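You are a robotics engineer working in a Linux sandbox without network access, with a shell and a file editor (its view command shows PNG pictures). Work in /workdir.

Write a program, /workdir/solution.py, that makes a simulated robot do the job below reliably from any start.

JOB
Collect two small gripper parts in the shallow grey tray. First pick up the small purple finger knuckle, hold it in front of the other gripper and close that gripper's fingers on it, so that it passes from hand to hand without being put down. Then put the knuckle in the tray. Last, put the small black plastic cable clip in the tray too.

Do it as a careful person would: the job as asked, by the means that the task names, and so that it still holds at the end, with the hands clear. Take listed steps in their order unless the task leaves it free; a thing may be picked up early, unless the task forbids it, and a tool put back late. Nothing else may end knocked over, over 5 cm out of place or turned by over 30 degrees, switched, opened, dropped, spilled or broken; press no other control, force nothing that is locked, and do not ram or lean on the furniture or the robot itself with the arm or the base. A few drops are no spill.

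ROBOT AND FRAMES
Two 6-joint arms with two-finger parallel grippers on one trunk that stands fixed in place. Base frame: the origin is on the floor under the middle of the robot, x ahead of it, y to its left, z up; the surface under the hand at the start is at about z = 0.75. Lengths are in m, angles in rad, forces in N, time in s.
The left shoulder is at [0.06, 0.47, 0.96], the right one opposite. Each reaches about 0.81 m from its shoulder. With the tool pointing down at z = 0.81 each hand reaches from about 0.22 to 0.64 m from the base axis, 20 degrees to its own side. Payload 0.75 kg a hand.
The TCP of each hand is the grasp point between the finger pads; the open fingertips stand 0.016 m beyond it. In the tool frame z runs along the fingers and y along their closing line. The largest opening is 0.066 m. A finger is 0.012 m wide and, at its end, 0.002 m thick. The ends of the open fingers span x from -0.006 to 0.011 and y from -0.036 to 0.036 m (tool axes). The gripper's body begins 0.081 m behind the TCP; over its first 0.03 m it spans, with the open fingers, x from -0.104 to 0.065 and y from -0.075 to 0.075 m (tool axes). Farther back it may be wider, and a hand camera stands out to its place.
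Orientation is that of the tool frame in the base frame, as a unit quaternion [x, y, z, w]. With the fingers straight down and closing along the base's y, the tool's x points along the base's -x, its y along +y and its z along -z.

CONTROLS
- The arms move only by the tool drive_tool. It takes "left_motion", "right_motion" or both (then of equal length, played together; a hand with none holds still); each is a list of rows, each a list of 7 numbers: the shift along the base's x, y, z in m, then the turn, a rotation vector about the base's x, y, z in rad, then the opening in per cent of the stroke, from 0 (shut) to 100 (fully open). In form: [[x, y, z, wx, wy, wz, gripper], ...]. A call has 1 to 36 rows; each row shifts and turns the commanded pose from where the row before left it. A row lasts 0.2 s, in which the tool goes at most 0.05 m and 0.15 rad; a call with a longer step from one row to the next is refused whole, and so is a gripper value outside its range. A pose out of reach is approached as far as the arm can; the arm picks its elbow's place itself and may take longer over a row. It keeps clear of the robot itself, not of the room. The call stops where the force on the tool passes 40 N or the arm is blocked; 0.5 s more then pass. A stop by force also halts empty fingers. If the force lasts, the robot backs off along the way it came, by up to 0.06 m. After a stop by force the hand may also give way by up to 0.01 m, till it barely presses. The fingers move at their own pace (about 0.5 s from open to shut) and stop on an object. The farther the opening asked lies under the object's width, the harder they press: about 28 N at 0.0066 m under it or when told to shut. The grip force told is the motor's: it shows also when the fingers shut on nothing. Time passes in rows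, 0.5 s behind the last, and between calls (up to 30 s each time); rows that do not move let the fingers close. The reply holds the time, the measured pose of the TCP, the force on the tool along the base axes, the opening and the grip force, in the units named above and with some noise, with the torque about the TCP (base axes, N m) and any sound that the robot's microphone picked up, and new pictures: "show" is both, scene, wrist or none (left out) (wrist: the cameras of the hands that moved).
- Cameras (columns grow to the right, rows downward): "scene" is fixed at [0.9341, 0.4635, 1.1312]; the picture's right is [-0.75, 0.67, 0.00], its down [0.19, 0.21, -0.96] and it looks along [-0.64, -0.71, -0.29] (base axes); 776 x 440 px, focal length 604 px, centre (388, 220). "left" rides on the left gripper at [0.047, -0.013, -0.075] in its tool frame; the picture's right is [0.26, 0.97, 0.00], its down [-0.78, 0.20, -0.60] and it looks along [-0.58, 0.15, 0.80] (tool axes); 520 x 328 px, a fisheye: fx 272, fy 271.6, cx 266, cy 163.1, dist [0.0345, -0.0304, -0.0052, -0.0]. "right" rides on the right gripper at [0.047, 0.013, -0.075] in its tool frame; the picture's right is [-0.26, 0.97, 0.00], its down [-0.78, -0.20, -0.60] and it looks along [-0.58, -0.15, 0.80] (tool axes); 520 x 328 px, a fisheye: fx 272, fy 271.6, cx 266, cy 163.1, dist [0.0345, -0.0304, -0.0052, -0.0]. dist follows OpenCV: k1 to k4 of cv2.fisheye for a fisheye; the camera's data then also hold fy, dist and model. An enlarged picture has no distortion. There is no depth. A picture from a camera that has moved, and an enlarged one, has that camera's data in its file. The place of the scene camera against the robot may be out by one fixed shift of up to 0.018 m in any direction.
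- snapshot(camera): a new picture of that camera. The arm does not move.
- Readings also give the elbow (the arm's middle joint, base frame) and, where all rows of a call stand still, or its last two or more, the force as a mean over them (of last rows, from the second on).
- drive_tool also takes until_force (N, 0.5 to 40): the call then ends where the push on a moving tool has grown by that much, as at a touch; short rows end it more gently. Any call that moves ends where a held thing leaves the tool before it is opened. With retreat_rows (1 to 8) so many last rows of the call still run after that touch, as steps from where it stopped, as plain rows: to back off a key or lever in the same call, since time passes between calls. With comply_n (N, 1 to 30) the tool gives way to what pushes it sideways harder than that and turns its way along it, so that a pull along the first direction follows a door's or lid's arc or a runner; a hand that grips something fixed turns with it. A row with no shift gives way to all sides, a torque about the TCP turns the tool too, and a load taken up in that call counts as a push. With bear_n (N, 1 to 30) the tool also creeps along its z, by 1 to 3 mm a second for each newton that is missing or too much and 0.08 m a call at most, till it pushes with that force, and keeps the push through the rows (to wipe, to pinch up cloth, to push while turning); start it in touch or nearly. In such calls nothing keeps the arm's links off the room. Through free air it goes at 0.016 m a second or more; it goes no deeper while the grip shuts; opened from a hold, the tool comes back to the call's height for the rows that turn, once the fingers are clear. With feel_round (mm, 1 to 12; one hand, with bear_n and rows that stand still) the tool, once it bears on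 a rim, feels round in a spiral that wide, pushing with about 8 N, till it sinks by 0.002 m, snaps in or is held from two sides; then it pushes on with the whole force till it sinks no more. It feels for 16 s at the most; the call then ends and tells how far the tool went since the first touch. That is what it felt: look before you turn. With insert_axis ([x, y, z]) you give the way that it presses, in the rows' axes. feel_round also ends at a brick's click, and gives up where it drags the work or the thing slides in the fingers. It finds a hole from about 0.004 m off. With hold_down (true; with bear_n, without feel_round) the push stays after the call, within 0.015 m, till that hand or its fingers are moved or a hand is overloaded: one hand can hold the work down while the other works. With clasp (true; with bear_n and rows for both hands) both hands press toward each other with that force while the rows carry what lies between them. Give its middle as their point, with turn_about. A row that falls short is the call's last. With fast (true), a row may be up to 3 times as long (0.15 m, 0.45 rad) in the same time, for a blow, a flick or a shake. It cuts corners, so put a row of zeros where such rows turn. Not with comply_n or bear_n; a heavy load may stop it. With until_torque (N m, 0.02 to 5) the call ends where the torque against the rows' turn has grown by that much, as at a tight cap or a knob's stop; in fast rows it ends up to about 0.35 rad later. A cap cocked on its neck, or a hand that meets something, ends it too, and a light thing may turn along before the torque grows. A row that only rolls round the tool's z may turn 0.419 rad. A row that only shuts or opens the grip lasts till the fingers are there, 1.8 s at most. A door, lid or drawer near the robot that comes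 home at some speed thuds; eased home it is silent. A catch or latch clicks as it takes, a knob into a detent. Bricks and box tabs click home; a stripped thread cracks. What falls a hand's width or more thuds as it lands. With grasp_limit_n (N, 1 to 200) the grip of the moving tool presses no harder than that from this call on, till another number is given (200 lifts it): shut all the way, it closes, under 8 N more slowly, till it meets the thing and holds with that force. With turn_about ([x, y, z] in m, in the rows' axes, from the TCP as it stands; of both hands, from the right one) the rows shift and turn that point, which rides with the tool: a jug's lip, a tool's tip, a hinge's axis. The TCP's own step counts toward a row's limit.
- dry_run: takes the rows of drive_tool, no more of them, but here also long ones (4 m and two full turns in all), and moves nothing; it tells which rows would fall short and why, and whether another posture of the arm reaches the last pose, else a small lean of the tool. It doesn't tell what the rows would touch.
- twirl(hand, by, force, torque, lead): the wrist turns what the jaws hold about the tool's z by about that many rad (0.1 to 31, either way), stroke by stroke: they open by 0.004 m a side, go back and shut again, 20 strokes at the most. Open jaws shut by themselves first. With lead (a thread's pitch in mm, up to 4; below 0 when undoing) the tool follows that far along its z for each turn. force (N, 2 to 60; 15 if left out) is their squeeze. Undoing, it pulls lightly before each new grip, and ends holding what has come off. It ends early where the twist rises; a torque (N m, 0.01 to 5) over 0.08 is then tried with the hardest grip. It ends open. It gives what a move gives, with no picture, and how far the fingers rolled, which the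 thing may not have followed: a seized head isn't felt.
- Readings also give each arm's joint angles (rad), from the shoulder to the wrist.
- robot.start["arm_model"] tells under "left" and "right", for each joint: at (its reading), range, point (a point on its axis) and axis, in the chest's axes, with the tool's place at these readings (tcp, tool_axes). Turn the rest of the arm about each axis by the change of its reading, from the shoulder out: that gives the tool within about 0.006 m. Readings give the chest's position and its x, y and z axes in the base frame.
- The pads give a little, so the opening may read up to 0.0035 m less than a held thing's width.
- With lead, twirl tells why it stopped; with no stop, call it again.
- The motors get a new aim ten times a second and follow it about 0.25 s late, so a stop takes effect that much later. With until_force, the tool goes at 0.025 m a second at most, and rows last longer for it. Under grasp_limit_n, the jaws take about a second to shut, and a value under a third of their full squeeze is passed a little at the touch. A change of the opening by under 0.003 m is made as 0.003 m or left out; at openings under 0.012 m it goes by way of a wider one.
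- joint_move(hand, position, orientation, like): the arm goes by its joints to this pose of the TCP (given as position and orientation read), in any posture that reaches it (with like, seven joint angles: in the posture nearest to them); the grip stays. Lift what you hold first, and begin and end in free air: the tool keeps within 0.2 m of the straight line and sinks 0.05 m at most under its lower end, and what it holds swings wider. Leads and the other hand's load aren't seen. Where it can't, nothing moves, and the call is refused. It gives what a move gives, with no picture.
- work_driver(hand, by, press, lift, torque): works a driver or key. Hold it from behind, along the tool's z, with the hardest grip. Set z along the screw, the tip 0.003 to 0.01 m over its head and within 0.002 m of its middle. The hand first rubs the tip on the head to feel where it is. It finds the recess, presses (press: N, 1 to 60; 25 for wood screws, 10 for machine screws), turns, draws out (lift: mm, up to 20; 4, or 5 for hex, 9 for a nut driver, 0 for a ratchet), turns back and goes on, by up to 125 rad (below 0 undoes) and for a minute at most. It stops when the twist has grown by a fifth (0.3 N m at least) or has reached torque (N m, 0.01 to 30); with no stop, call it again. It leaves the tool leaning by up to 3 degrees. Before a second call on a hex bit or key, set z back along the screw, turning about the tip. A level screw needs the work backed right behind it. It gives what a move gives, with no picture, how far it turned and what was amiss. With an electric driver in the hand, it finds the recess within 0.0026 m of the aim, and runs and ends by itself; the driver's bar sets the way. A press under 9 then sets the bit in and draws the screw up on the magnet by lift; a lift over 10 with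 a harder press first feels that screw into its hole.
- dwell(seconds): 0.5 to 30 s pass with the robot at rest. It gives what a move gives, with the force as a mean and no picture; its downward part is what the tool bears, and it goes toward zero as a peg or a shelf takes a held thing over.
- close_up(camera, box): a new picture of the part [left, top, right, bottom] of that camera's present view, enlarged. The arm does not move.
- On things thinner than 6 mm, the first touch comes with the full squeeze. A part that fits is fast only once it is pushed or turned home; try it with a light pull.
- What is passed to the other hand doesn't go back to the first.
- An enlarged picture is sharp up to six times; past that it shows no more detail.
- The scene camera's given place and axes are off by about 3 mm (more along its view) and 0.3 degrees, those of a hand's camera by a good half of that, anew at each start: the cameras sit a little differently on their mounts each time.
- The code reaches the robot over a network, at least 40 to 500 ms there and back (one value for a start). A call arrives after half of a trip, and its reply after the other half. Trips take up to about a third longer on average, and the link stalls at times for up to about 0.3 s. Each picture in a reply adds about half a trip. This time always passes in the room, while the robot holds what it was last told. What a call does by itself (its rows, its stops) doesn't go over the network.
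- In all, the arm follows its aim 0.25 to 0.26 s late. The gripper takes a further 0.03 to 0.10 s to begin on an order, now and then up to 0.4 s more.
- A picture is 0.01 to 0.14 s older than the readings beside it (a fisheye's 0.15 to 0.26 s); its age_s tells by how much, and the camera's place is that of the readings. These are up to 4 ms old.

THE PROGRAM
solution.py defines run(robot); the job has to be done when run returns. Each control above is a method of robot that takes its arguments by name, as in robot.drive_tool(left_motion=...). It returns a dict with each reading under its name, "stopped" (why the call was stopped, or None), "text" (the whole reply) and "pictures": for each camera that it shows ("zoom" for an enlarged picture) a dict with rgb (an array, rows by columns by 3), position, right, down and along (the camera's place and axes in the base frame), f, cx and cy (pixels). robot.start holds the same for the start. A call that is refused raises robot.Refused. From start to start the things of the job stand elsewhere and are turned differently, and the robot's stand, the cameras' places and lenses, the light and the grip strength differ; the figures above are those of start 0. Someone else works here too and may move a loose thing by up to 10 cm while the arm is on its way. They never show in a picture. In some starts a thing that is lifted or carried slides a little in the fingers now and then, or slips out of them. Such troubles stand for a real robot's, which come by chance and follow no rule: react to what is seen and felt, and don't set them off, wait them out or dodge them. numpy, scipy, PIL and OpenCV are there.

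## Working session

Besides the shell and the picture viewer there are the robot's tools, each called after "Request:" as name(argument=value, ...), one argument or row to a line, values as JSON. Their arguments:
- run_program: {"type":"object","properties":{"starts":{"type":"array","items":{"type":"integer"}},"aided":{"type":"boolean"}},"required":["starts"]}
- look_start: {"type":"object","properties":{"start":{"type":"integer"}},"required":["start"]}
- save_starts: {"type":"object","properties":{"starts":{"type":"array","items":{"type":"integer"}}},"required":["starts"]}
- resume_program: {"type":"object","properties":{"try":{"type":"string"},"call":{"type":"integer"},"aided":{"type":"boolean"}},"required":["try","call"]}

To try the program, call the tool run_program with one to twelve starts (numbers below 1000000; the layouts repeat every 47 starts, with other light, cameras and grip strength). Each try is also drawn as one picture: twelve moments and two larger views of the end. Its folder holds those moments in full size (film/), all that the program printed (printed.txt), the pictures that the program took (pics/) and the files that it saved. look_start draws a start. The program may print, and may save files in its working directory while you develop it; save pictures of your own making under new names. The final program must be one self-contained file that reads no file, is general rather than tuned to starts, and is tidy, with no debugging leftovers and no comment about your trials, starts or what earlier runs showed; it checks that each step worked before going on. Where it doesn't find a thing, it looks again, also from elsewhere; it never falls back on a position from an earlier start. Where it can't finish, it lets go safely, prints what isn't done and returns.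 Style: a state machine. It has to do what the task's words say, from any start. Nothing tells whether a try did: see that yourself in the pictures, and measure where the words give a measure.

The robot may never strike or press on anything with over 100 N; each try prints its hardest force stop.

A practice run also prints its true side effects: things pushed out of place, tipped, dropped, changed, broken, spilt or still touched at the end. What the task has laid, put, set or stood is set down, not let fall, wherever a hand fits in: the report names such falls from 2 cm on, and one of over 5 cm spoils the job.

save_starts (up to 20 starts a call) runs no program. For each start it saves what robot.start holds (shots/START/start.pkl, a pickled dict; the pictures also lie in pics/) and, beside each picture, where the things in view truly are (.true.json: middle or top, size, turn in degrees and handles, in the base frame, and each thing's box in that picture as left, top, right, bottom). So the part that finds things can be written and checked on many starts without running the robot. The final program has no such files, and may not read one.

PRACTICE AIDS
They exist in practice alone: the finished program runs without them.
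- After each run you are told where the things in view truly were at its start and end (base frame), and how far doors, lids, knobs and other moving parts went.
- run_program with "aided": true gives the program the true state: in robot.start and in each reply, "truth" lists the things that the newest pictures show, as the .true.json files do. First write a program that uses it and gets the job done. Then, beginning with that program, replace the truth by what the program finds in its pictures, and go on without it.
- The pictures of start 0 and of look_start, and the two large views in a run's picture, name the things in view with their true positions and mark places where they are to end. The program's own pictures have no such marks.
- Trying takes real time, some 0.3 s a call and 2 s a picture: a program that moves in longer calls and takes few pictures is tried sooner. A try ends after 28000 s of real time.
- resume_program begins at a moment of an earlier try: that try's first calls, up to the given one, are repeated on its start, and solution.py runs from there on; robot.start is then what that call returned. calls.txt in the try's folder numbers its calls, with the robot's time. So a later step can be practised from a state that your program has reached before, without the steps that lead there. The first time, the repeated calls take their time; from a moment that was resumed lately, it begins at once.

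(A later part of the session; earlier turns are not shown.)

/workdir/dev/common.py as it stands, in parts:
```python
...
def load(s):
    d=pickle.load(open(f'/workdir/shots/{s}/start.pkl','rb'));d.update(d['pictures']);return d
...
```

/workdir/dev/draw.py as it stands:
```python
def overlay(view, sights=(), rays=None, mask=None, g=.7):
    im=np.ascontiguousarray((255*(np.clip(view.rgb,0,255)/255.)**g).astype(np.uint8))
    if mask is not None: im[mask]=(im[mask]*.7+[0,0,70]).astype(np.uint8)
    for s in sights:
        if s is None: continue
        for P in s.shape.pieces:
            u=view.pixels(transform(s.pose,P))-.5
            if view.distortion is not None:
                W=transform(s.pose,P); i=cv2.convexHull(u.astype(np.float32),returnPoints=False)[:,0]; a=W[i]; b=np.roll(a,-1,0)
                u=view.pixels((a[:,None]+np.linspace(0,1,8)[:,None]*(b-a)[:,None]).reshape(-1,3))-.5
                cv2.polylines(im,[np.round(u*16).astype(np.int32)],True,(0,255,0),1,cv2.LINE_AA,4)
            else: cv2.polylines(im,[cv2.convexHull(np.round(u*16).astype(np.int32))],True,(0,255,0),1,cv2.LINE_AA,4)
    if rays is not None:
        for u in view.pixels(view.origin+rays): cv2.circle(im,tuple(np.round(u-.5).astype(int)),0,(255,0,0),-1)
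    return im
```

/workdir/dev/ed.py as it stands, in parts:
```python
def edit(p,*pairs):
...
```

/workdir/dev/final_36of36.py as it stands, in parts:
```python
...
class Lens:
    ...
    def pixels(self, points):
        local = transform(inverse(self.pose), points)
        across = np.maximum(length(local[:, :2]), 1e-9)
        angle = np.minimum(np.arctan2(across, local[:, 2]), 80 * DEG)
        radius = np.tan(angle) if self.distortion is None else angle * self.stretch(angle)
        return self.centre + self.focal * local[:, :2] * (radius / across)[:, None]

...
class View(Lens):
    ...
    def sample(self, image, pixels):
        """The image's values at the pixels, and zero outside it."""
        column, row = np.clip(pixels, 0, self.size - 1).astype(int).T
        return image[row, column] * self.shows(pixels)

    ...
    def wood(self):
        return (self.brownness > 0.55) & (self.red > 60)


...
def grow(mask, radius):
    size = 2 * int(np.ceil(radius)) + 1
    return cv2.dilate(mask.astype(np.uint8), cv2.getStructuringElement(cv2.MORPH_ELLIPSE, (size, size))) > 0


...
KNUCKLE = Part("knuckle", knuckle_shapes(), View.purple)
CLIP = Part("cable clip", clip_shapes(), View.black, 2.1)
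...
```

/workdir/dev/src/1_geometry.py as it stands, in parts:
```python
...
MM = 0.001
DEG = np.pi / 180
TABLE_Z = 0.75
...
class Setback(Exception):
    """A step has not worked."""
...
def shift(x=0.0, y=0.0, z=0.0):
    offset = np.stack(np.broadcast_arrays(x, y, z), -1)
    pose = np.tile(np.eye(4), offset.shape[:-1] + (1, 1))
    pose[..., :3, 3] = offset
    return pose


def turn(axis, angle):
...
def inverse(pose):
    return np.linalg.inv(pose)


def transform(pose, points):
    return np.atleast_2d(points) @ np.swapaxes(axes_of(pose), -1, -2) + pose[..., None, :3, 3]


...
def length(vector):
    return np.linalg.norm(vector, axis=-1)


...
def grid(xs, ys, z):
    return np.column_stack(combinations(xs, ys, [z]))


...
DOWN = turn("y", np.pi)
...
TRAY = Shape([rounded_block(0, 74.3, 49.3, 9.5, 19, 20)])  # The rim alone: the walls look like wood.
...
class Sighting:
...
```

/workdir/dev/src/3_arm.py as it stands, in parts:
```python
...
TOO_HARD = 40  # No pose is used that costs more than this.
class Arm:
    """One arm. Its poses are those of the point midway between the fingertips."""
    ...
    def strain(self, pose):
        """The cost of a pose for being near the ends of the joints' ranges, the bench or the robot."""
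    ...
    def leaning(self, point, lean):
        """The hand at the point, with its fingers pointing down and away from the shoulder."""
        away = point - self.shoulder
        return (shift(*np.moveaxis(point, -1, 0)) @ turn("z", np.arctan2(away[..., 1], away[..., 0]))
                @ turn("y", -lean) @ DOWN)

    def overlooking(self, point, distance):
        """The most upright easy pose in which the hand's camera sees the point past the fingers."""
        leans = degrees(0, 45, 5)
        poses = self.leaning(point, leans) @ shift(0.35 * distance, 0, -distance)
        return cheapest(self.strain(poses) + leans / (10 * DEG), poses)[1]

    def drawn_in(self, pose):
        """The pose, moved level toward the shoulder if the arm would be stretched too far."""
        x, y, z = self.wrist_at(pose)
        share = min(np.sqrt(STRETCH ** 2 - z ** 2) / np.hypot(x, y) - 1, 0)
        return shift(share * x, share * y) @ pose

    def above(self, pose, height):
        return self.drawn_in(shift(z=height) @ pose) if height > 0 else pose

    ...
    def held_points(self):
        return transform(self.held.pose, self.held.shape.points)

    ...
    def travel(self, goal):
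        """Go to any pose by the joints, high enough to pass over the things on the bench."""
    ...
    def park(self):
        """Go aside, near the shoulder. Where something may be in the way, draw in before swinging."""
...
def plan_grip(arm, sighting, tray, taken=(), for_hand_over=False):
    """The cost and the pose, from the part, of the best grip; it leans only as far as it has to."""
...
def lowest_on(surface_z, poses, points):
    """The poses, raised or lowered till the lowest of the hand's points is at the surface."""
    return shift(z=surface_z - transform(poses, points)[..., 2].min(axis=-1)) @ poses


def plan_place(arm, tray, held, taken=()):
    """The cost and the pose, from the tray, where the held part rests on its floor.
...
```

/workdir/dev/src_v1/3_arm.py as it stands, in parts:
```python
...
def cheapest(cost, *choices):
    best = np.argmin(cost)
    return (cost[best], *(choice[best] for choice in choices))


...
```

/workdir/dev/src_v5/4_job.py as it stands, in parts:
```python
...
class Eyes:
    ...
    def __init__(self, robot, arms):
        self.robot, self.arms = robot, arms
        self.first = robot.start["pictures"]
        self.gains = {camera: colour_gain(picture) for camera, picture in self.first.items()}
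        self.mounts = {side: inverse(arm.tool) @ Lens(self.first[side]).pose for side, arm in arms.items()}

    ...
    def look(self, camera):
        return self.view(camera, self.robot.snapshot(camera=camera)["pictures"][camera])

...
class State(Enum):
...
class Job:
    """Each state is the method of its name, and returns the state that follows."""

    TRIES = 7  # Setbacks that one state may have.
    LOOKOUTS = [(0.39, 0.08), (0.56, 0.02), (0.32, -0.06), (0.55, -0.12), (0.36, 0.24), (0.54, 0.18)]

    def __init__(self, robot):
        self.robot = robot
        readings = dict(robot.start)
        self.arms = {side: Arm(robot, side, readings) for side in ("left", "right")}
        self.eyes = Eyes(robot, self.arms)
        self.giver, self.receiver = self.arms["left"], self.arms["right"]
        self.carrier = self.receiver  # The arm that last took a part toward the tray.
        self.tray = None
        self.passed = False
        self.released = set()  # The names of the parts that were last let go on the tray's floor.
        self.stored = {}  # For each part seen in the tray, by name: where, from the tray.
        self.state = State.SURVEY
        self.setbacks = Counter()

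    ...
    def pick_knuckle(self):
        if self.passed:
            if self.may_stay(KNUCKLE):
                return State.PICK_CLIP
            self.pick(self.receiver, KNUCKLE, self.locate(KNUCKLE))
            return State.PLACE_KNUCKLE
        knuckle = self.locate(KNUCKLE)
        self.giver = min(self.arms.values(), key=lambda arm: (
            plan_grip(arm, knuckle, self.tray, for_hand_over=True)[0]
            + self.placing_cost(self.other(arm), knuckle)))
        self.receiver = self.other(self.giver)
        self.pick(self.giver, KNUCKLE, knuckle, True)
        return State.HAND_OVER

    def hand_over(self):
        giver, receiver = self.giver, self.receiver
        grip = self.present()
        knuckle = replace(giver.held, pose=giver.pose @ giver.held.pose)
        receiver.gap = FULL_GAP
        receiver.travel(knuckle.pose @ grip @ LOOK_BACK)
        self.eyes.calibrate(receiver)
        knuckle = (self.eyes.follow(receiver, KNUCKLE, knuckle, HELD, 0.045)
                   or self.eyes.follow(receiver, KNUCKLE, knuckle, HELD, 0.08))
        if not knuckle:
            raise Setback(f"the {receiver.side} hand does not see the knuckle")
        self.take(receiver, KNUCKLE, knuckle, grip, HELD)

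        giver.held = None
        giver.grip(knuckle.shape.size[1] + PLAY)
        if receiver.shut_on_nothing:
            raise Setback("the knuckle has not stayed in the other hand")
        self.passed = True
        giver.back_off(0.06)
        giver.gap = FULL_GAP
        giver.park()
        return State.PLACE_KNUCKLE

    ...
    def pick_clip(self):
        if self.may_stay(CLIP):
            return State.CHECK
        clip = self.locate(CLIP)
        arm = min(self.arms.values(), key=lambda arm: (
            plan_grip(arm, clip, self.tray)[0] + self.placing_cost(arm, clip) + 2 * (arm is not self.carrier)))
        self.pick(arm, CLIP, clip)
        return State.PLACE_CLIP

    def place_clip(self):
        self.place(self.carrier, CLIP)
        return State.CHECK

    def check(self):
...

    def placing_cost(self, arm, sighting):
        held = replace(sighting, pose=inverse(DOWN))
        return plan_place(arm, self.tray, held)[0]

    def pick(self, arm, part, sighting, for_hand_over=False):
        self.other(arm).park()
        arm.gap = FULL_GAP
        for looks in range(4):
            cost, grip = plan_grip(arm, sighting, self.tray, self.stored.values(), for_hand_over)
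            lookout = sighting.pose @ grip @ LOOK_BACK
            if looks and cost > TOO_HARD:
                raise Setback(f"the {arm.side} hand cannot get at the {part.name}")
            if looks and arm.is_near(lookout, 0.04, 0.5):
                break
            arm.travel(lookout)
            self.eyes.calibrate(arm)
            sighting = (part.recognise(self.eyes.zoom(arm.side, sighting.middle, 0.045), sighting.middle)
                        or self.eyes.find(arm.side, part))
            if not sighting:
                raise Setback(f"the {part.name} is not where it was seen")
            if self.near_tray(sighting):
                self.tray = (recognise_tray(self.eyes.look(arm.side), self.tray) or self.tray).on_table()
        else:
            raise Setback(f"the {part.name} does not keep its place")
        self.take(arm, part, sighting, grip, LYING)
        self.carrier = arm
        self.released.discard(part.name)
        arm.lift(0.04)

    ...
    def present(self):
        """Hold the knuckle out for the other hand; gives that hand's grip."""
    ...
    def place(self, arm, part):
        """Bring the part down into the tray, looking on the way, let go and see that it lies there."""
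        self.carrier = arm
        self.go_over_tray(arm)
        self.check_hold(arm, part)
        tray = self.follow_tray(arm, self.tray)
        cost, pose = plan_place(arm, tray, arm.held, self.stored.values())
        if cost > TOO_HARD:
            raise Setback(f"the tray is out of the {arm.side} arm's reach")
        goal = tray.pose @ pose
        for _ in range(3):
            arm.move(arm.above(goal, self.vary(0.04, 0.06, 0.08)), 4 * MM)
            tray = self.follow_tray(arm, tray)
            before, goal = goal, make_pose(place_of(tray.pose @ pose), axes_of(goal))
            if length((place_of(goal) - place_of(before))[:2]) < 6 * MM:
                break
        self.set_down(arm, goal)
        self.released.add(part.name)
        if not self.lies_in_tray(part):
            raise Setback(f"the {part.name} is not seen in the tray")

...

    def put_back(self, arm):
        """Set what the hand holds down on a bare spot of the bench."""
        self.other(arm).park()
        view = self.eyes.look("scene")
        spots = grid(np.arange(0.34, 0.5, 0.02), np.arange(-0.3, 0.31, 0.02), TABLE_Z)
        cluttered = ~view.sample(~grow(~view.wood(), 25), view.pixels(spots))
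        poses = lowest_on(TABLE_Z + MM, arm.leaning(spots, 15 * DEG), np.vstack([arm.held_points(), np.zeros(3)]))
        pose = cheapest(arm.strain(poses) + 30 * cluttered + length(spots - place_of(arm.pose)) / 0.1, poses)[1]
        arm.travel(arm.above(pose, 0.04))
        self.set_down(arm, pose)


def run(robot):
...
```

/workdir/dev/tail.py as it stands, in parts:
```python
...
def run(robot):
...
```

```bash
cd /workdir/dev; cat t12.py; echo ------; cat t16.py; echo -----; cat lib.py; echo ----; cat build.py; echo ----; cat tail.py; echo; cat ed.py
```

```text
import time,sys,pickle,glob
from common import load,truth,sheet,gamma
exec(''.join(open(f).read() for f in sorted(glob.glob('src/*.py'))))
np.set_printoptions(precision=0,suppress=True,linewidth=200)
def S(sh,t): return Sighting(sh,shift(*t['centre'][:2],.75)@turn('z',t['yaw']*DEG))
tilt=lambda T:np.degrees(np.arccos(-T[2,2]))
def wall(pl,held):
    P=transform(pl,np.vstack([transform(held.pose,held.shape.points)]+finger_pieces(held.shape.size[1]+PLAY,0.02))); return 1000*np.min(TRAY_INSIDE-abs(P[:,:2]))
for s in range(47):
    d=load(s);T=truth(s); A={h:Arm(None,h,d) for h in('left','right')}; O=lambda a:A['left' if a.side=='right' else 'right']
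    k=S(KNUCKLE.shapes[0],T['small purple finger knuckle']); c=S(CLIP.shapes[0],T['black cable clip']); tr=S(TRAY,T['parts tray'])
    pc=lambda a,x:plan_place(a,tr,replace(x,pose=inverse(DOWN)))[0]
    g=min(A.values(),key=lambda a:plan_grip(a,k,tr,(),True)[0]+pc(O(a),k)); r=O(g)
    c1,grip=plan_grip(g,k,tr,(),True); g.held=replace(k,pose=inverse(grip))
    c2,P,grip2=plan_hand_over(g,r,0); R=P@g.held.pose@grip2; r.held=replace(k,pose=inverse(grip2))
    c3,pl=plan_place(r,tr,r.held); spot=transform(pl,r.held.middle)[0]; w1=wall(pl,r.held); kp=transform(pl,r.held_points())
    a=min(A.values(),key=lambda a:plan_grip(a,c,tr)[0]+pc(a,c)+2*(a is not r))
    c4,gc=plan_grip(a,c,tr); a.held=replace(c,pose=inverse(gc)); c5,pcl=plan_place(a,tr,a.held,[spot])
    st=lambda a,P:length(a.wrist_at(P))*1000
    sp2=transform(pcl,a.held.middle)[0]
    cp=transform(pcl,np.vstack([a.held_points()]+finger_pieces(0.026,0.012)))
    gap=length(cp[:,None,:2]-kp[None,::3,:2]).min()*1000
    if max(c3,c5)>float(sys.argv[1]) or gap<float(sys.argv[2]): print('%2d'%s,g.side[0],a.side[0],'tray',tr.middle[:2]*1000,'K %.1f tilt %2.0f st %.0f wall %.0f'%(c3,tilt(pl),st(r,tr.pose@pl),w1),spot[:2]*1000,'| C %.1f tilt %2.0f st %.0f wall %.0f'%(c5,tilt(pcl),st(a,tr.pose@pcl),wall(pcl,a.held)),sp2[:2]*1000,'dist %.0f gap %.0f'%(1000*length(sp2-spot),gap))
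------
from lib import *
import json,glob,pickle
def things(s):
    seen={}
    for f in glob.glob(f'/workdir/shots/{s}/pics/*.true.json'):
        for t in json.load(open(f))['things']: seen[t['name']]=t
    return seen
for s in range(47):
    T=things(s); c=T['black cable clip']; t=T['parts tray']
    st=pickle.load(open(f'/workdir/shots/{s}/start.pkl','rb'))
    clip=Sighting(CLIP.shapes[0],shift(*c['centre'][:2],TABLE_Z)@turn('z',c['yaw']*DEG))
    tray=Sighting(TRAY,shift(*t['centre'][:2],TABLE_Z)@turn('z',t['yaw']*DEG))
    res=[]
    for side in 'left','right':
        a=Arm(None,side,dict(st)); cost,g=plan_grip(a,clip,tray)
        res.append((cost+plan_place(a,tray,replace(clip,pose=inverse(DOWN)))[0]+2*(side=='left'),side,cost,g))
    _,side,cost,g=min(res,key=lambda r:r[0])
    y=g[:3,1]*np.sign(g[1,1]); z=g[:3,2]
    centre=transform(inverse(g),[5*MM,0,5.1*MM])[0]/MM
    if cost>1.5: print(s,side,'cost %.1f yaw %.0f tip %.0f tilt %.0f'%(cost,np.degrees(np.arctan2(-y[0],y[1])),np.degrees(np.arcsin(y[2])),np.degrees(np.arccos(-z[2]))),'tube centre: across %.1f, behind tips %.1f'%(centre[0],-centre[2]))
-----
import glob,pickle,sys,re
from common import *
exec(''.join(open(f).read() for f in sorted(glob.glob('/workdir/dev/src/*.py')))); exec(open('/workdir/dev/draw.py').read())
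np.set_printoptions(precision=1,suppress=True,linewidth=200)
PARTS={p.name:p for p in (KNUCKLE,CLIP)}
def getview(r):
    v=View(r[2],r[3]); v.hidden=np.unpackbits(r[4])[:v.red.size].reshape(v.red.shape)>0; return v
def sighting(part,a): return Sighting(min(part.shapes,key=lambda s:length(s.size-a[1])),a[0])
def holds(pattern):
    for f in sorted(glob.glob(f'/workdir/runs/{pattern}/log.txt')):
        L=open(f).read().split('\n'); R=pickle.load(open(f.replace('log.txt','rec.pkl'),'rb'))
        for l,n in zip(L,L[1:]):
            if 'DO check_hold' in l and ' see ' in n: i=int(n.split()[2]); yield f.split('/')[3][9:]+':%d'%i,R[i]
def crop(im,n=250):
    k=n/im.shape[0]; im=cv2.resize(im,None,fx=k,fy=k,interpolation=cv2.INTER_AREA); o=max((im.shape[1]-n)//2,0); return im[:,o:o+n]
----
import glob,sys
core=''.join(open(f).read() for f in sorted(glob.glob('/workdir/dev/src/*.py')))
if 'final' not in sys.argv: core+=open('/workdir/dev/tail.py').read().replace('@@DRAW@@',open('/workdir/dev/draw.py').read())
compile(core,'solution.py','exec'); open('/workdir/solution.py','w').write(core); print(core.count('\n'),'lines')
----


# ================================================================== development logging
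import pickle, time as _time, traceback
@@DRAW@@
_LOG=open('log.txt','w'); _IMS=[]; _REC=[]; _JOB=[None]
np.set_printoptions(precision=1,suppress=True,linewidth=200)
def _log(*a):
    t=_JOB[0].arms['left'].readings['time_s'] if _JOB[0] else 0
    print('%5.1f'%t,*a,file=_LOG,flush=True)
def _show(view,s,label,mask=None):
    im=overlay(view,[s],mask=mask); k=260/im.shape[0]; im=cv2.resize(im,None,fx=k,fy=k,interpolation=cv2.INTER_AREA)
    if im.shape[1]>260 and view.focal[0]>1000: o=(im.shape[1]-260)//2; im=im[:,o:o+260]
    im=np.ascontiguousarray(im); cv2.putText(im,'%d %s %s'%(len(_IMS),label,'%.2f'%s.match if s else 'NONE'),(3,13),0,.42,(0,255,255),1); _IMS.append(im)
def _desc(s):
    if not s: return 'NONE'
    return 'm%.2f %s tilt %.0f yaw %.0f sh%.0f'%(s.match,s.middle*1000,np.degrees(np.arccos(np.clip(s.pose[2,2],-1,1))),np.degrees(np.arctan2(s.pose[1,0],s.pose[0,0])),s.shape.size[1]*1000)
def _wrap_vis(owner,name,vi):
    f=getattr(owner,name) if owner else globals()[name]
    def g(*a,**k):
        t0=_time.process_time(); s=f(*a,**k); view=a[vi]
        _log('  see',len(_IMS),name,a[0].name if owner else '',_desc(s),'(%.1fs)'%(_time.process_time()-t0)); _show(view,s,name[:9])
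        _REC.append((name,a[0].name if owner else None,view.src,view.gain,np.packbits(view.hidden),[(x.pose,[round(v,4) for v in x.shape.size]) if isinstance(x,Sighting) else x for x in a[vi+1:]],s and s.pose))
        return s
    if owner: setattr(owner,name,g)
    else: globals()[name]=g
_vi=View.__init__
def _vinit(self,picture,gain): _vi(self,picture,gain); self.src=picture; self.gain=gain
View.__init__=_vinit
_wrap_vis(Part,'recognise',1); _wrap_vis(Part,'follow',1); _wrap_vis(None,'recognise_tray',0); _wrap_vis(None,'find_fingers',0)
def _wrap_arm(name):
    f=getattr(Arm,name)
    def g(self,goal,*a,**k):
        n=self.calls=0
        try: f(self,goal,*a,**k)
        finally:
            if name=='grip': _log(' ',self.side,'grip %.0f -> %.1f'%(goal*1000,self.width*1000))
            else: _log(' ',self.side,name,place_of(goal)*1000,'tilt %.0f'%np.degrees(np.arccos(-goal[2,2])),'err',(place_of(self.pose)-place_of(goal))*1000,'%.1fdeg'%np.degrees(length(turn_between(goal,self.pose))),'n',self.calls,'F',np.array(self.readings[self.side+'_ft_force']))
    setattr(Arm,name,g)
for _n in('move','travel','grip'): _wrap_arm(_n)
_play=Arm.play
def _p(self,steps):
    self.calls=getattr(self,'calls',0)+1
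    try: _play(self,steps)
    except Setback:
        _log('  STOP',self.readings['stopped'],'|',self.readings['text'][:300].replace('\n',' ')); raise
    finally:
        for l in self.readings['text'].split('\n'):
            if 'sound' in l or 'heard' in l: _log('  SOUND',l)
Arm.play=_p
_JD=[]; _follow=Arm.follow
def _f(self,path,pace):
    try: _follow(self,path,pace)
    finally: _JD.append((self.side,path,pace,self.joints_at(self.pose),place_of(self.pose),self.readings[self.side+'_ft_force'],self.readings['stopped']))
Arm.follow=_f
def _wrap_state(name):
    f=getattr(Job,name)
    def g(self,*a,**k):
        _log('STATE' if not a else ' DO',name,*[getattr(x,'side',getattr(x,'name','')) for x in a])
        try: r=f(self,*a,**k)
        except Exception as e: _log('!!',name,e); raise
        if name in('check_hold','take') and a[0].held: _log('   held',a[0].held.middle*1000,'x',a[0].held.pose[:3,0]*100,r)
        if name=='lies_in_tray': _log('   ',r,{k:v*1000 for k,v in self.stored.items()})
        if name=='survey': _log('   tips',[place_of(a.tips)*1000 for a in self.arms.values()])
        return r
    setattr(Job,name,g)
for _n in [s.value for s in State if s is not State.DONE]+['check_hold','take','lies_in_tray','put_back']: _wrap_state(_n)
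_FAULTS=set()
def _drop(arm,tag):
    if tag in _FAULTS and arm.held:
        _FAULTS.discard(tag); _log('  FAULT',tag,place_of(arm.pose)*1000); print('practice drop',tag)
        arm.readings.update(arm.robot.drive_tool(**{arm.side+'_motion':[[0.]*6+[45.]]*3+[[0.]*6+[0.]]*5}))
_ch=Job.check_hold
def _ch2(self,arm,part):
    r=_ch(self,arm,part)
    if self.state is State.HAND_OVER and arm.pose[2,3]<0.83: _drop(arm,'A')
    if self.state is State.PLACE_KNUCKLE: _drop(arm,'D')
    if self.state is State.PLACE_CLIP: _drop(arm,'E')
    return r
Job.check_hold=_ch2
_tk=Job.take
def _tk2(self,arm,*a):
    if self.state is State.HAND_OVER: _drop(self.giver,'B')
    if self.state is State.HAND_OVER and 'J' in _FAULTS and self.failures<4: raise Setback('practice: not seen')
    return _tk(self,arm,*a)
Job.take=_tk2
_pl=Job.place
def _pl2(self,arm,part):
    if part is KNUCKLE: _drop(arm,'C')
    return _pl(self,arm,part)
Job.place=_pl2
_sd=Job.set_down
def _sd2(self,arm,pose):
    if self.state is State.PLACE_CLIP: _drop(arm,'F')
    if self.state is State.PLACE_KNUCKLE: _drop(arm,'G')
    return _sd(self,arm,pose)
Job.set_down=_sd2
_pk=Job.pick; _TUMBLE={}
def _pk2(self,arm,part,*a):
    _pk(self,arm,part,*a)
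    if _TUMBLE.get(part.name,0)>0:
        _TUMBLE[part.name]-=1; ang=_RNG.choice([-1,1])*_RNG.uniform(50,80)*DEG; ax=_RNG.choice(['x','x','y'])
        goals=[shift(z=0.02+h)@arm.pose@turn(ax,s*ang*k) for k in (1,.8,.6,.4) for s in (1,-1) for h in (0,0.02)]
        goal=next((g for g in goals if arm.strain(g)<3),goals[-1])
        arm.travel(goal); _FAULTS.add('T'); _drop(arm,'T'); arm.grip(0.)
Job.pick=_pk2
_ft=Job.follow_tray
def _ft2(self,arm,e):
    if 'H' in _FAULTS and self.state is State.PLACE_CLIP: raise Setback('practice: tray hidden')
    if 'I' in _FAULTS and self.state is State.PLACE_KNUCKLE: raise Setback('practice: tray hidden')
    return _ft(self,arm,e)
Job.follow_tray=_ft2
def run(robot):
    global _RNG
    if 'truth' in robot.start:
        k=int(abs(robot.start['left_position'][0])*1e4); _RNG=np.random.default_rng(k)
        Job.survey=lambda self:([self.eyes.calibrate(a) for a in self.arms.values()],self.locate_tray(),State.PICK_KNUCKLE)[-1]; print('practice: no drawing in at the start')
    job=_JOB[0]=Job(robot)
    try: job.run()
    except Exception: traceback.print_exc(); print(traceback.format_exc()[-600:])
    finally:
        rows=[[]]
        for im in _IMS:
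            if sum(i.shape[1] for i in rows[-1])+im.shape[1]>1820: rows.append([])
            rows[-1].append(im)
        rows=[np.hstack(r+[np.zeros((260,1820-sum(i.shape[1] for i in r),3),np.uint8)]) for r in rows if r]
        for i in range(0,len(rows),5): cv2.imwrite('sheet%d.jpg'%(i//5),np.vstack(rows[i:i+5])[...,::-1])
        pickle.dump(_REC,open('rec.pkl','wb')); pickle.dump(_JD,open('joints.pkl','wb'))

def edit(p,*pairs):
    s=open(p).read()
    for a,b in pairs:
        if isinstance(a,tuple):
            i=s.index(a[0]); j=s.index(a[1],i); s=s[:i]+b+s[j:]
        else:
            assert s.count(a)==1,(p,a,s.count(a)); s=s.replace(a,b)
    open(p,'w').write(s)
```

```bash
cd /workdir/dev; cp -r src src_v6; cat > t24.py <<'EOF'
from lib import *
import json,glob,pickle
from multiprocessing import Pool
def things(s):
    seen={}
    for f in glob.glob(f'/workdir/shots/{s}/pics/*.true.json'):
        for t in json.load(open(f))['things']: seen[t['name']]=t
    return seen
def S(sh,t,d=(0,0)): return Sighting(sh,shift(t['centre'][0]+d[0],t['centre'][1]+d[1],.75)@turn('z',t['yaw']*DEG))
def one(s):
    T=things(s); st=pickle.load(open(f'/workdir/shots/{s}/start.pkl','rb'))
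    A={h:Arm(None,h,dict(st)) for h in('left','right')}; O=lambda a:A['left' if a.side=='right' else 'right']
    K,C,R=T['small purple finger knuckle'],T['black cable clip'],T['parts tray']
    k,c,tr=S(KNUCKLE.shapes[0],K),S(CLIP.shapes[0],C),S(TRAY,R)
    pc=lambda a,x,t:plan_place(a,t,replace(x,pose=inverse(DOWN)))[0]
    PC={a.side:pc(a,k,tr) for a in A.values()}
    g=min(A.values(),key=lambda a:plan_grip(a,k,tr,(),True)[0]+PC[O(a).side]); r=O(g)
    out={'tray':'','clip':'','kn':''}
    for ang in np.arange(8)*np.pi/4:
        d=0.08*np.array([np.cos(ang),np.sin(ang)])
        t2=S(TRAY,R,d); a,b=pc(r,k,t2)<=40,pc(g,k,t2)<=40
        out['tray']+='.' if a else 'o' if b else 'X'
        for name,sh,t,fh in ('clip',CLIP.shapes[0],C,False),('kn',KNUCKLE.shapes[0],K,True):
            x=S(sh,t,d); G={a.side:plan_grip(a,x,tr,(),fh)[0]<=40 for a in A.values()}
            ok=any(G[a.side] and PC[(O(a) if fh else a).side]<=40 for a in A.values())
            out[name]+='.' if ok else 'o' if any(G.values()) else 'X'
    return s,r.side,[round(v,2) for v in R['centre'][:2]],{k:round(v) for k,v in PC.items()},out
with Pool(8) as p:
    for r in p.map(one,range(47)): print(*r)
EOF
nproc; OMP_NUM_THREADS=1 timeout 550 python t24.py
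```

```text
2
0 right [0.6, -0.08] {'left': 59, 'right': 5} {'tray': '........', 'clip': '........', 'kn': '........'}
1 right [0.62, -0.11] {'left': 404, 'right': 5} {'tray': '........', 'clip': '........', 'kn': '........'}
2 right [0.61, -0.12] {'left': 344, 'right': 3} {'tray': '........', 'clip': '........', 'kn': '........'}
3 right [0.55, -0.03] {'left': 10, 'right': 3} {'tray': '........', 'clip': '........', 'kn': '........'}
4 right [0.59, -0.23] {'left': 9756, 'right': 0} {'tray': '........', 'clip': '........', 'kn': '.......o'}
5 right [0.54, -0.08] {'left': 21, 'right': 2} {'tray': '........', 'clip': '.......X', 'kn': '........'}
6 right [0.53, -0.03] {'left': 8, 'right': 1} {'tray': '........', 'clip': '........', 'kn': '........'}
7 right [0.51, -0.2] {'left': 305, 'right': 0} {'tray': '........', 'clip': '........', 'kn': '........'}
8 right [0.53, -0.15] {'left': 54, 'right': 0} {'tray': '........', 'clip': '........', 'kn': '........'}
9 left [0.55, 0.09] {'left': 1, 'right': 29} {'tray': '........', 'clip': '........', 'kn': '........'}
10 right [0.58, -0.05] {'left': 17, 'right': 4} {'tray': '........', 'clip': '........', 'kn': '........'}
11 right [0.65, -0.1] {'left': 4838, 'right': 12} {'tray': 'XX......', 'clip': '........', 'kn': '........'}
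12 right [0.56, -0.26] {'left': 13941, 'right': 0} {'tray': '........', 'clip': '........', 'kn': 'o.....oo'}
13 right [0.65, -0.13] {'left': 5613, 'right': 5} {'tray': '........', 'clip': '........', 'kn': '......oo'}
14 right [0.62, -0.05] {'left': 37, 'right': 7} {'tray': 'XX......', 'clip': '........', 'kn': '........'}
15 right [0.53, -0.18] {'left': 224, 'right': 0} {'tray': '........', 'clip': '........', 'kn': '........'}
16 right [0.57, -0.06] {'left': 21, 'right': 4} {'tray': '........', 'clip': '........', 'kn': '........'}
17 right [0.61, -0.06] {'left': 36, 'right': 6} {'tray': '.X......', 'clip': '........', 'kn': '........'}
18 right [0.51, -0.17] {'left': 107, 'right': 0} {'tray': '........', 'clip': '........', 'kn': '........'}
19 right [0.62, -0.04] {'left': 32, 'right': 11} {'tray': 'XX......', 'clip': '........', 'kn': '......XX'}
20 right [0.56, -0.15] {'left': 869, 'right': 1} {'tray': '........', 'clip': '........', 'kn': '........'}
21 right [0.59, -0.06] {'left': 25, 'right': 5} {'tray': '.o......', 'clip': '........', 'kn': '.......X'}
22 right [0.58, -0.12] {'left': 58, 'right': 1} {'tray': '........', 'clip': 'XX......', 'kn': 'o.....oo'}
23 right [0.62, -0.11] {'left': 285, 'right': 5} {'tray': '........', 'clip': '........', 'kn': '........'}
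24 right [0.51, -0.04] {'left': 4, 'right': 2} {'tray': '........', 'clip': '........', 'kn': '........'}
25 right [0.62, -0.2] {'left': 9416, 'right': 1} {'tray': '........', 'clip': '........', 'kn': '........'}
26 right [0.6, -0.04] {'left': 18, 'right': 10} {'tray': '.o......', 'clip': '........', 'kn': '........'}
27 right [0.51, -0.18] {'left': 138, 'right': 0} {'tray': '........', 'clip': '........', 'kn': '........'}
28 right [0.51, -0.29] {'left': 11692, 'right': 0} {'tray': '........', 'clip': '........', 'kn': '........'}
29 right [0.54, -0.16] {'left': 1107, 'right': 0} {'tray': '........', 'clip': '........', 'kn': '........'}
30 right [0.6, -0.13] {'left': 4527, 'right': 2} {'tray': '........', 'clip': '........', 'kn': '........'}
31 right [0.51, -0.06] {'left': 8, 'right': 1} {'tray': '........', 'clip': '........', 'kn': '........'}
32 right [0.51, -0.18] {'left': 140, 'right': 0} {'tray': '........', 'clip': '........', 'kn': '........'}
33 right [0.54, -0.11] {'left': 25, 'right': 1} {'tray': '........', 'clip': '.X......', 'kn': '........'}
34 left [0.51, 0.07] {'left': 1, 'right': 10} {'tray': '........', 'clip': '........', 'kn': '........'}
35 right [0.61, -0.11] {'left': 167, 'right': 4} {'tray': '........', 'clip': '........', 'kn': '........'}
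36 right [0.6, -0.18] {'left': 5817, 'right': 2} {'tray': '........', 'clip': '........', 'kn': '........'}
37 right [0.56, -0.1] {'left': 48, 'right': 2} {'tray': '........', 'clip': '........', 'kn': '........'}
38 right [0.54, -0.2] {'left': 4441, 'right': 0} {'tray': '........', 'clip': '........', 'kn': '........'}
39 right [0.63, -0.1] {'left': 2157, 'right': 7} {'tray': '.X......', 'clip': '........', 'kn': '........'}
40 right [0.56, -0.09] {'left': 26, 'right': 1} {'tray': '........', 'clip': '........', 'kn': '........'}
41 right [0.58, -0.04] {'left': 15, 'right': 6} {'tray': '.o......', 'clip': '.X......', 'kn': '........'}
42 left [0.56, -0.0] {'left': 7, 'right': 6} {'tray': '.......o', 'clip': '........', 'kn': '........'}
43 right [0.64, -0.18] {'left': 10086, 'right': 2} {'tray': '........', 'clip': '.o......', 'kn': '.......o'}
44 right [0.53, -0.16] {'left': 241, 'right': 0} {'tray': '........', 'clip': '........', 'kn': '........'}
45 right [0.55, -0.15] {'left': 101, 'right': 0} {'tray': '........', 'clip': '........', 'kn': '........'}
46 right [0.55, 0.0] {'left': 7, 'right': 6} {'tray': '.o......', 'clip': '........', 'kn': '........'}
```

```bash
cd /workdir/dev; cat > /tmp/e.py <<'EOF'
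from ed import edit
edit('src/3_arm.py',
("""        return cheapest(self.strain(poses) + leans / (10 * DEG), poses)[1]
""","""        return self.drawn_in(cheapest(self.strain(poses) + leans / (10 * DEG), poses)[1])
"""))
edit('src/4_job.py',
("""    TRIES = 7  # Setbacks that one state may have.
""","""    TRIES = 7  # Setbacks that one state may have.
    RELAY = 30  # The cost of having one hand bring a part into the other's reach.
"""),
("""        self.tray = None
        self.passed = False
""","""        self.baffled = None  # The arm that could not get at a part or the tray since one was last taken.
        self.tray = None
        self.passed = False
"""),
("""        self.giver = min(self.arms.values(), key=lambda arm: (
            plan_grip(arm, knuckle, self.tray, for_hand_over=True)[0]
            + self.placing_cost(self.other(arm), knuckle)))
""","""        self.giver = min(self.arms.values(), key=lambda arm: self.effort(arm, knuckle, True))
"""),
("""        giver, receiver = self.giver, self.receiver
        grip = self.present()
""","""        giver, receiver = self.giver, self.receiver
        if self.handicap(receiver, giver.held) > self.RELAY:
            self.put_back(giver)
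            raise Setback(f"the knuckle is set down for the {receiver.side} hand to begin with")
        grip = self.present()
"""),
("""        arm = min(self.arms.values(), key=lambda arm: (
            plan_grip(arm, clip, self.tray)[0] + self.placing_cost(arm, clip) + 2 * (arm is not self.carrier)))
""","""        arm = min(self.arms.values(), key=lambda arm: self.effort(arm, clip) + 2 * (arm is not self.carrier))
"""),
("""        self.place(self.carrier, CLIP)
        return State.CHECK
""","""        arm = self.carrier
        if arm is self.baffled or self.handicap(arm, arm.held) > self.RELAY:
            self.put_back(arm)
            self.carrier = self.other(arm)
            raise Setback(f"the clip is set down for the {self.carrier.side} hand to take to the tray")
        self.place(arm, CLIP)
        return State.CHECK
"""),
(("    def placing_cost(self","    def pick(self"),
'''    def handicap(self, arm, sighting):
        """How much harder it is for this arm than for the other to put the part in the tray."""
        held = replace(sighting, pose=inverse(DOWN))
        own, others = (plan_place(each, self.tray, held, self.stored.values())[0] for each in (arm, self.other(arm)))
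        return max(own - others, 0)

    def effort(self, arm, sighting, for_hand_over=False):
        """The cost of bringing the part to the tray, if this arm is the one to pick it up."""
        handicap = self.handicap(self.other(arm) if for_hand_over else arm, sighting)
        return (plan_grip(arm, sighting, self.tray, self.stored.values(), for_hand_over)[0]
                + min(handicap, self.RELAY) + TOO_HARD * (arm is self.baffled))

'''),
("""            if looks and cost > TOO_HARD:
                raise""","""            if looks and cost > TOO_HARD:
                self.baffled = arm
                raise"""),
("""        self.carrier = arm
        self.released.discard(part.name)
""","""        self.carrier, self.baffled = arm, None
        self.released.discard(part.name)
"""),
("""        if cost > TOO_HARD:
            raise Setback(f"the tray is out""","""        if cost > TOO_HARD:
            self.baffled = arm
            raise Setback(f"the tray is out"""),
(("    def put_back(self","        arm.travel(arm.above(pose, 0.04))"),
'''    def put_back(self, arm):
        """Set what the hand holds down on a bare spot of the bench, in reach of both hands."""
        other = self.other(arm)
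        other.park()
        arm.park()
        view = self.eyes.look("scene")
        spots = grid(np.arange(0.34, 0.5, 0.02), np.arange(-0.3, 0.31, 0.02), TABLE_Z)
        cluttered = ~view.sample(~grow(~view.wood(), 25), view.pixels(spots))
        awkward = np.minimum(other.strain(other.leaning(spots, 15 * DEG)), 10)
        poses = lowest_on(TABLE_Z + MM, arm.leaning(spots, 15 * DEG), np.vstack([arm.held_points(), np.zeros(3)]))
        pose = cheapest(arm.strain(poses) + 30 * cluttered + awkward + length(spots[:, :2] - (0.4, 0)) / 0.1, poses)[1]
'''))
EOF
python /tmp/e.py 2>&1 || PYTHONPATH=. python /tmp/e.py; diff src_v6/4_job.py src/4_job.py | head -120; awk 'length>120' src/*.py
```

```text
Traceback (most recent call last):
  File "/tmp/e.py", line 1, in <module>
    from ed import edit
ModuleNotFoundError: No module named 'ed'
76a77
>     RELAY = 30  # The cost of having one hand bring a part into the other's reach.
85a87
>         self.baffled = None  # The arm that could not get at a part or the tray since one was last taken.
127,129c129
<         self.giver = min(self.arms.values(), key=lambda arm: (
<             plan_grip(arm, knuckle, self.tray, for_hand_over=True)[0]
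<             + self.placing_cost(self.other(arm), knuckle)))
---
>         self.giver = min(self.arms.values(), key=lambda arm: self.effort(arm, knuckle, True))
135a136,138
>         if self.handicap(receiver, giver.held) > self.RELAY:
>             self.put_back(giver)
>             raise Setback(f"the knuckle is set down for the {receiver.side} hand to begin with")
165,166c168
<         arm = min(self.arms.values(), key=lambda arm: (
<             plan_grip(arm, clip, self.tray)[0] + self.placing_cost(arm, clip) + 2 * (arm is not self.carrier)))
---
>         arm = min(self.arms.values(), key=lambda arm: self.effort(arm, clip) + 2 * (arm is not self.carrier))
171c173,178
<         self.place(self.carrier, CLIP)
---
>         arm = self.carrier
>         if arm is self.baffled or self.handicap(arm, arm.held) > self.RELAY:
>             self.put_back(arm)
>             self.carrier = self.other(arm)
>             raise Setback(f"the clip is set down for the {self.carrier.side} hand to take to the tray")
>         self.place(arm, CLIP)
283c290,291
<     def placing_cost(self, arm, sighting):
---
>     def handicap(self, arm, sighting):
>         """How much harder it is for this arm than for the other to put the part in the tray."""
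285c293,300
<         return plan_place(arm, self.tray, held)[0]
---
>         own, others = (plan_place(each, self.tray, held, self.stored.values())[0] for each in (arm, self.other(arm)))
>         return max(own - others, 0)
> 
>     def effort(self, arm, sighting, for_hand_over=False):
>         """The cost of bringing the part to the tray, if this arm is the one to pick it up."""
>         handicap = self.handicap(self.other(arm) if for_hand_over else arm, sighting)
>         return (plan_grip(arm, sighting, self.tray, self.stored.values(), for_hand_over)[0]
>                 + min(handicap, self.RELAY) + TOO_HARD * (arm is self.baffled))
293a309
>                 self.baffled = arm
308c324
<         self.carrier = arm
---
>         self.carrier, self.baffled = arm, None
374a391
>             self.baffled = arm
396,397c413,416
<         """Set what the hand holds down on a bare spot of the bench."""
<         self.other(arm).park()
---
>         """Set what the hand holds down on a bare spot of the bench, in reach of both hands."""
>         other = self.other(arm)
>         other.park()
>         arm.park()
400a420
>         awkward = np.minimum(other.strain(other.leaning(spots, 15 * DEG)), 10)
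402c422
<         pose = cheapest(arm.strain(poses) + 30 * cluttered + length(spots - place_of(arm.pose)) / 0.1, poses)[1]
---
>         pose = cheapest(arm.strain(poses) + 30 * cluttered + awkward + length(spots[:, :2] - (0.4, 0)) / 0.1, poses)[1]
```

```bash
cd /workdir/dev; cat > /tmp/e.py <<'EOF'
from ed import edit
edit('src/4_job.py',
("""        self.baffled = None  # The arm that could not get at a part or the tray since one was last taken.
        self.tray = None
        self.passed = False
""","""        self.tray = None
        self.passed = False
        self.baffled = {}  # For a part, by name: the arm that could not get at it, or to the tray with it.
"""),
("self.effort(arm, knuckle, True))","self.effort(arm, KNUCKLE, knuckle))"),
("self.effort(arm, clip) + 2","self.effort(arm, CLIP, clip) + 2"),
("if arm is self.baffled or self","if arm is self.baffled.get(CLIP.name) or self"),
(("    def effort(self","    def pick(self"),
'''    def effort(self, arm, part, sighting):
        """The cost of bringing the part to the tray, if this arm is the one to pick it up."""
        for_hand_over = part is KNUCKLE
        handicap = self.handicap(self.other(arm) if for_hand_over else arm, sighting)
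        return (plan_grip(arm, sighting, self.tray, self.stored.values(), for_hand_over)[0]
                + min(handicap, self.RELAY) + TOO_HARD * (arm is self.baffled.get(part.name)))

'''),
("""                self.baffled = arm
                raise Setback(f"the {arm.side} hand cannot""","""                self.baffled[part.name] = arm
                raise Setback(f"the {arm.side} hand cannot"""),
("""        self.carrier, self.baffled = arm, None
""","""        self.carrier = arm
        self.baffled.pop(part.name, None)
"""),
("""            self.baffled = arm
            raise Setback(f"the tray is out""","""            self.baffled[part.name] = arm
            raise Setback(f"the tray is out"""),
("""        awkward = np.minimum(other.strain(other.leaning(spots, 15 * DEG)), 10)
""","""        remote = np.minimum(other.strain(other.leaning(spots, 15 * DEG)), 10) + length(spots[:, :2] - (0.4, 0)) / 0.1
"""),
("30 * cluttered + awkward + length(spots[:, :2] - (0.4, 0)) / 0.1, poses)[1]","30 * cluttered + remote, poses)[1]"),
)
EOF
PYTHONPATH=. python /tmp/e.py; awk 'length>120' src/*.py
cat > t25.py <<'EOF'
from lib import *
import json,glob,pickle,time
def things(s):
    seen={}
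    for f in glob.glob(f'/workdir/shots/{s}/pics/*.true.json'):
        for t in json.load(open(f))['things']: seen[t['name']]=t
    return seen
def S(sh,t,d=(0,0)): return Sighting(sh,shift(t['centre'][0]+d[0],t['centre'][1]+d[1],.75)@turn('z',t['yaw']*DEG))
class R: pass
ims=[]
for s in range(47):
    T=things(s); st=pickle.load(open(f'/workdir/shots/{s}/start.pkl','rb'))
    r=R(); r.start=st; j=Job(r)
    k,c,tr=S(KNUCKLE.shapes[0],T['small purple finger knuckle']),S(CLIP.shapes[0],T['black cable clip']),S(TRAY,T['parts tray'])
    j.tray=tr; t0=time.process_time()
    ek={a.side:j.effort(a,KNUCKLE,k) for a in j.arms.values()}; dt=time.process_time()-t0
    g=j.arms[min(ek,key=ek.get)]; rc=j.other(g)
    j.stored['knuckle']=transform(plan_place(rc,tr,replace(k,pose=inverse(DOWN)))[1],[0,0,0])[0]
    ec={a.side:j.effort(a,CLIP,c)+2*(a is not rc) for a in j.arms.values()}; a=j.arms[min(ec,key=ec.get)]
    # put-back spot from the start picture
    view=j.eyes.view('scene',st['pictures']['scene'])
    spots = grid(np.arange(0.34, 0.5, 0.02), np.arange(-0.3, 0.31, 0.02), TABLE_Z)
    cluttered = ~view.sample(~grow(~view.wood(), 25), view.pixels(spots))
    arm=j.arms['left']; other=j.arms['right']
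    remote = np.minimum(other.strain(other.leaning(spots, 15 * DEG)), 10) + length(spots[:, :2] - (0.4, 0)) / 0.1
    cost,sp=cheapest(arm.strain(arm.leaning(spots,15*DEG))+30*cluttered+remote,spots)
    near=min((np.hypot(*(np.array(t['centre'][:2])-sp[:2])),n) for n,t in T.items() if 'centre' in t and t['centre'][2]<.8 and 'boom' not in n)
    print(s,'giver',g.side[0],'%.0f/%.0f'%tuple(ek.values()),'h %.0f'%j.handicap(rc,k),'| clip',a.side[0],'%.0f/%.0f'%tuple(ec.values()),'h %.0f'%j.handicap(a,c),'| spot',(sp[:2]*1000).round(),'%.1f'%cost,'%.0f'%(near[0]*1000),near[1][-12:],'%.1fs'%dt)
EOF
timeout 550 python t25.py
```

```text
0 giver l 0/31 h 0 | clip r 35/0 h 0 | spot [360.  40.] 0.6 63 nger knuckle 0.5s
1 giver l 0/40 h 0 | clip r 34/0 h 0 | spot [400.   0.] 0.0 136 k cable clip 0.4s
2 giver l 0/32 h 0 | clip r 32/1 h 0 | spot [400. -20.] 0.2 62 k cable clip 0.4s
3 giver l 0/20 h 0 | clip r 16/0 h 0 | spot [400.  20.] 0.2 104 k cable clip 0.4s
4 giver l 6/30 h 0 | clip r 37/0 h 0 | spot [400.   0.] 0.0 56 nger knuckle 0.4s
5 giver l 2/28 h 0 | clip r 15/1 h 0 | spot [380. -20.] 0.3 51 k cable clip 0.4s
6 giver l 0/9 h 0 | clip r 4/0 h 0 | spot [380. -20.] 0.3 82 k cable clip 0.4s
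7 giver l 0/31 h 0 | clip r 39/0 h 0 | spot [400.   0.] 0.0 153 nger knuckle 0.4s
8 giver l 0/31 h 0 | clip r 34/0 h 0 | spot [360. -20.] 0.4 59 nger knuckle 0.4s
9 giver r 28/17 h 0 | clip l 0/32 h 0 | spot [400.   0.] 0.0 123 totype board 0.4s
10 giver l 1/17 h 0 | clip r 16/4 h 0 | spot [400.   0.] 0.0 122 totype board 0.4s
11 giver l 0/99 h 0 | clip r 43/0 h 0 | spot [400.   0.] 0.0 155 nger knuckle 0.5s
12 giver l 5/30 h 0 | clip r 33/0 h 0 | spot [400.  20.] 0.2 92 k cable clip 0.4s
13 giver l 9/30 h 0 | clip r 66/0 h 0 | spot [460.  20.] 3.3 108 nger knuckle 0.5s
14 giver l 0/87 h 0 | clip r 24/0 h 0 | spot [400.   0.] 0.0 131 k cable clip 0.4s
15 giver l 1/31 h 0 | clip r 32/0 h 0 | spot [400.   0.] 0.0 102 k cable clip 0.4s
16 giver l 0/23 h 0 | clip r 114/0 h 0 | spot [400.   0.] 0.0 142 nger knuckle 0.4s
17 giver l 0/31 h 0 | clip r 33/0 h 0 | spot [380.  20.] 0.3 54 k cable clip 0.4s
18 giver l 0/35 h 0 | clip r 33/1 h 0 | spot [400.   0.] 0.0 133 nger knuckle 0.4s
19 giver l 2/46 h 0 | clip r 19/0 h 0 | spot [420.  40.] 1.3 94 k cable clip 0.4s
20 giver l 0/4386 h 0 | clip r 51/0 h 0 | spot [400.   0.] 0.0 123 totype board 0.5s
21 giver l 1/33 h 0 | clip r 33/0 h 0 | spot [400. -20.] 0.2 108 nger knuckle 0.5s
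22 giver l 9/30 h 0 | clip r 314/0 h 0 | spot [400.   0.] 0.0 116 nger knuckle 0.4s
23 giver l 0/37 h 0 | clip r 40/0 h 0 | spot [400.   0.] 0.0 126 nger knuckle 0.4s
24 giver l 0/2 h 0 | clip r 15/0 h 0 | spot [400.  40.] 0.4 116 nger knuckle 0.5s
25 giver l 0/30 h 0 | clip r 33/0 h 0 | spot [400.   0.] 0.0 78 k cable clip 0.4s
26 giver l 0/26 h 0 | clip r 241/0 h 0 | spot [400.   0.] 0.0 123 totype board 0.4s
27 giver l 0/33 h 0 | clip r 33/0 h 0 | spot [380.   0.] 0.2 60 k cable clip 0.4s
28 giver l 0/30 h 0 | clip r 33/0 h 0 | spot [420.  20.] 0.3 74 k cable clip 0.4s
29 giver l 0/5118 h 0 | clip r 33/0 h 0 | spot [400.   0.] 0.0 123 totype board 0.5s
30 giver l 0/30 h 0 | clip r 32/0 h 0 | spot [400. -40.] 0.4 47 k cable clip 0.4s
31 giver l 0/9 h 0 | clip r 14/0 h 0 | spot [400.   0.] 0.0 127 parts tray 0.5s
32 giver l 0/30 h 0 | clip r 38/0 h 0 | spot [400.   0.] 0.0 124 nger knuckle 0.4s
33 giver l 0/25 h 0 | clip r 38/0 h 0 | spot [380.   0.] 0.2 86 nger knuckle 0.5s
34 giver r 9/3 h 0 | clip l 0/13 h 0 | spot [400.   0.] 0.0 97 k cable clip 0.5s
35 giver l 1/44 h 0 | clip r 42/0 h 0 | spot [400.   0.] 0.0 118 k cable clip 0.4s
36 giver l 0/31 h 0 | clip r 33/1 h 0 | spot [420.  20.] 0.3 48 k cable clip 0.5s
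37 giver l 2/42 h 0 | clip r 70/0 h 0 | spot [440.   0.] 0.4 108 nger knuckle 0.4s
38 giver l 3/33 h 0 | clip r 33/0 h 0 | spot [400.   0.] 0.0 123 nger knuckle 0.4s
39 giver l 0/30 h 0 | clip r 34/0 h 0 | spot [400.  20.] 0.2 106 nger knuckle 0.5s
40 giver l 0/25 h 0 | clip r 21/0 h 0 | spot [400.   0.] 0.0 78 k cable clip 0.4s
41 giver l 0/10970 h 0 | clip r 1167/0 h 0 | spot [400.   0.] 0.0 156 k cable clip 0.5s
42 giver r 4/1 h 1 | clip r 8/2 h 0 | spot [400.   0.] 0.0 100 nger knuckle 0.4s
43 giver l 9/31 h 0 | clip r 33/4 h 0 | spot [380. -60.] 0.9 56 totype board 0.5s
44 giver l 0/97 h 0 | clip r 36/0 h 0 | spot [400.  20.] 0.2 57 k cable clip 0.4s
45 giver l 1/38 h 0 | clip r 35/0 h 0 | spot [400.   0.] 0.0 94 k cable clip 0.4s
46 giver l 0/80 h 2 | clip l 3/3 h 0 | spot [380.   0.] 0.2 116 totype board 0.4s
```

```bash
cd /workdir/dev; cat > /tmp/e.py <<'EOF'
from ed import edit
edit('tail.py',
(("        Job.survey=lambda self","    try: job.run()"),
"""    job=_JOB[0]=Job(robot)
    if 'truth' in robot.start:
        job.baffled={KNUCKLE.name:job.arms['left'],CLIP.name:job.arms['right']}; print('practice: both relays forced')
"""))
EOF
PYTHONPATH=. python /tmp/e.py; tail -22 tail.py | head -12; python build.py
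```

```text
def _ft2(self,arm,e):
    if 'H' in _FAULTS and self.state is State.PLACE_CLIP: raise Setback('practice: tray hidden')
    if 'I' in _FAULTS and self.state is State.PLACE_KNUCKLE: raise Setback('practice: tray hidden')
    return _ft(self,arm,e)
Job.follow_tray=_ft2
def run(robot):
    global _RNG
    if 'truth' in robot.start:
        k=int(abs(robot.start['left_position'][0])*1e4); _RNG=np.random.default_rng(k)
    job=_JOB[0]=Job(robot)
    if 'truth' in robot.start:
        job.baffled={KNUCKLE.name:job.arms['left'],CLIP.name:job.arms['right']}; print('practice: both relays forced')
1447 lines
```

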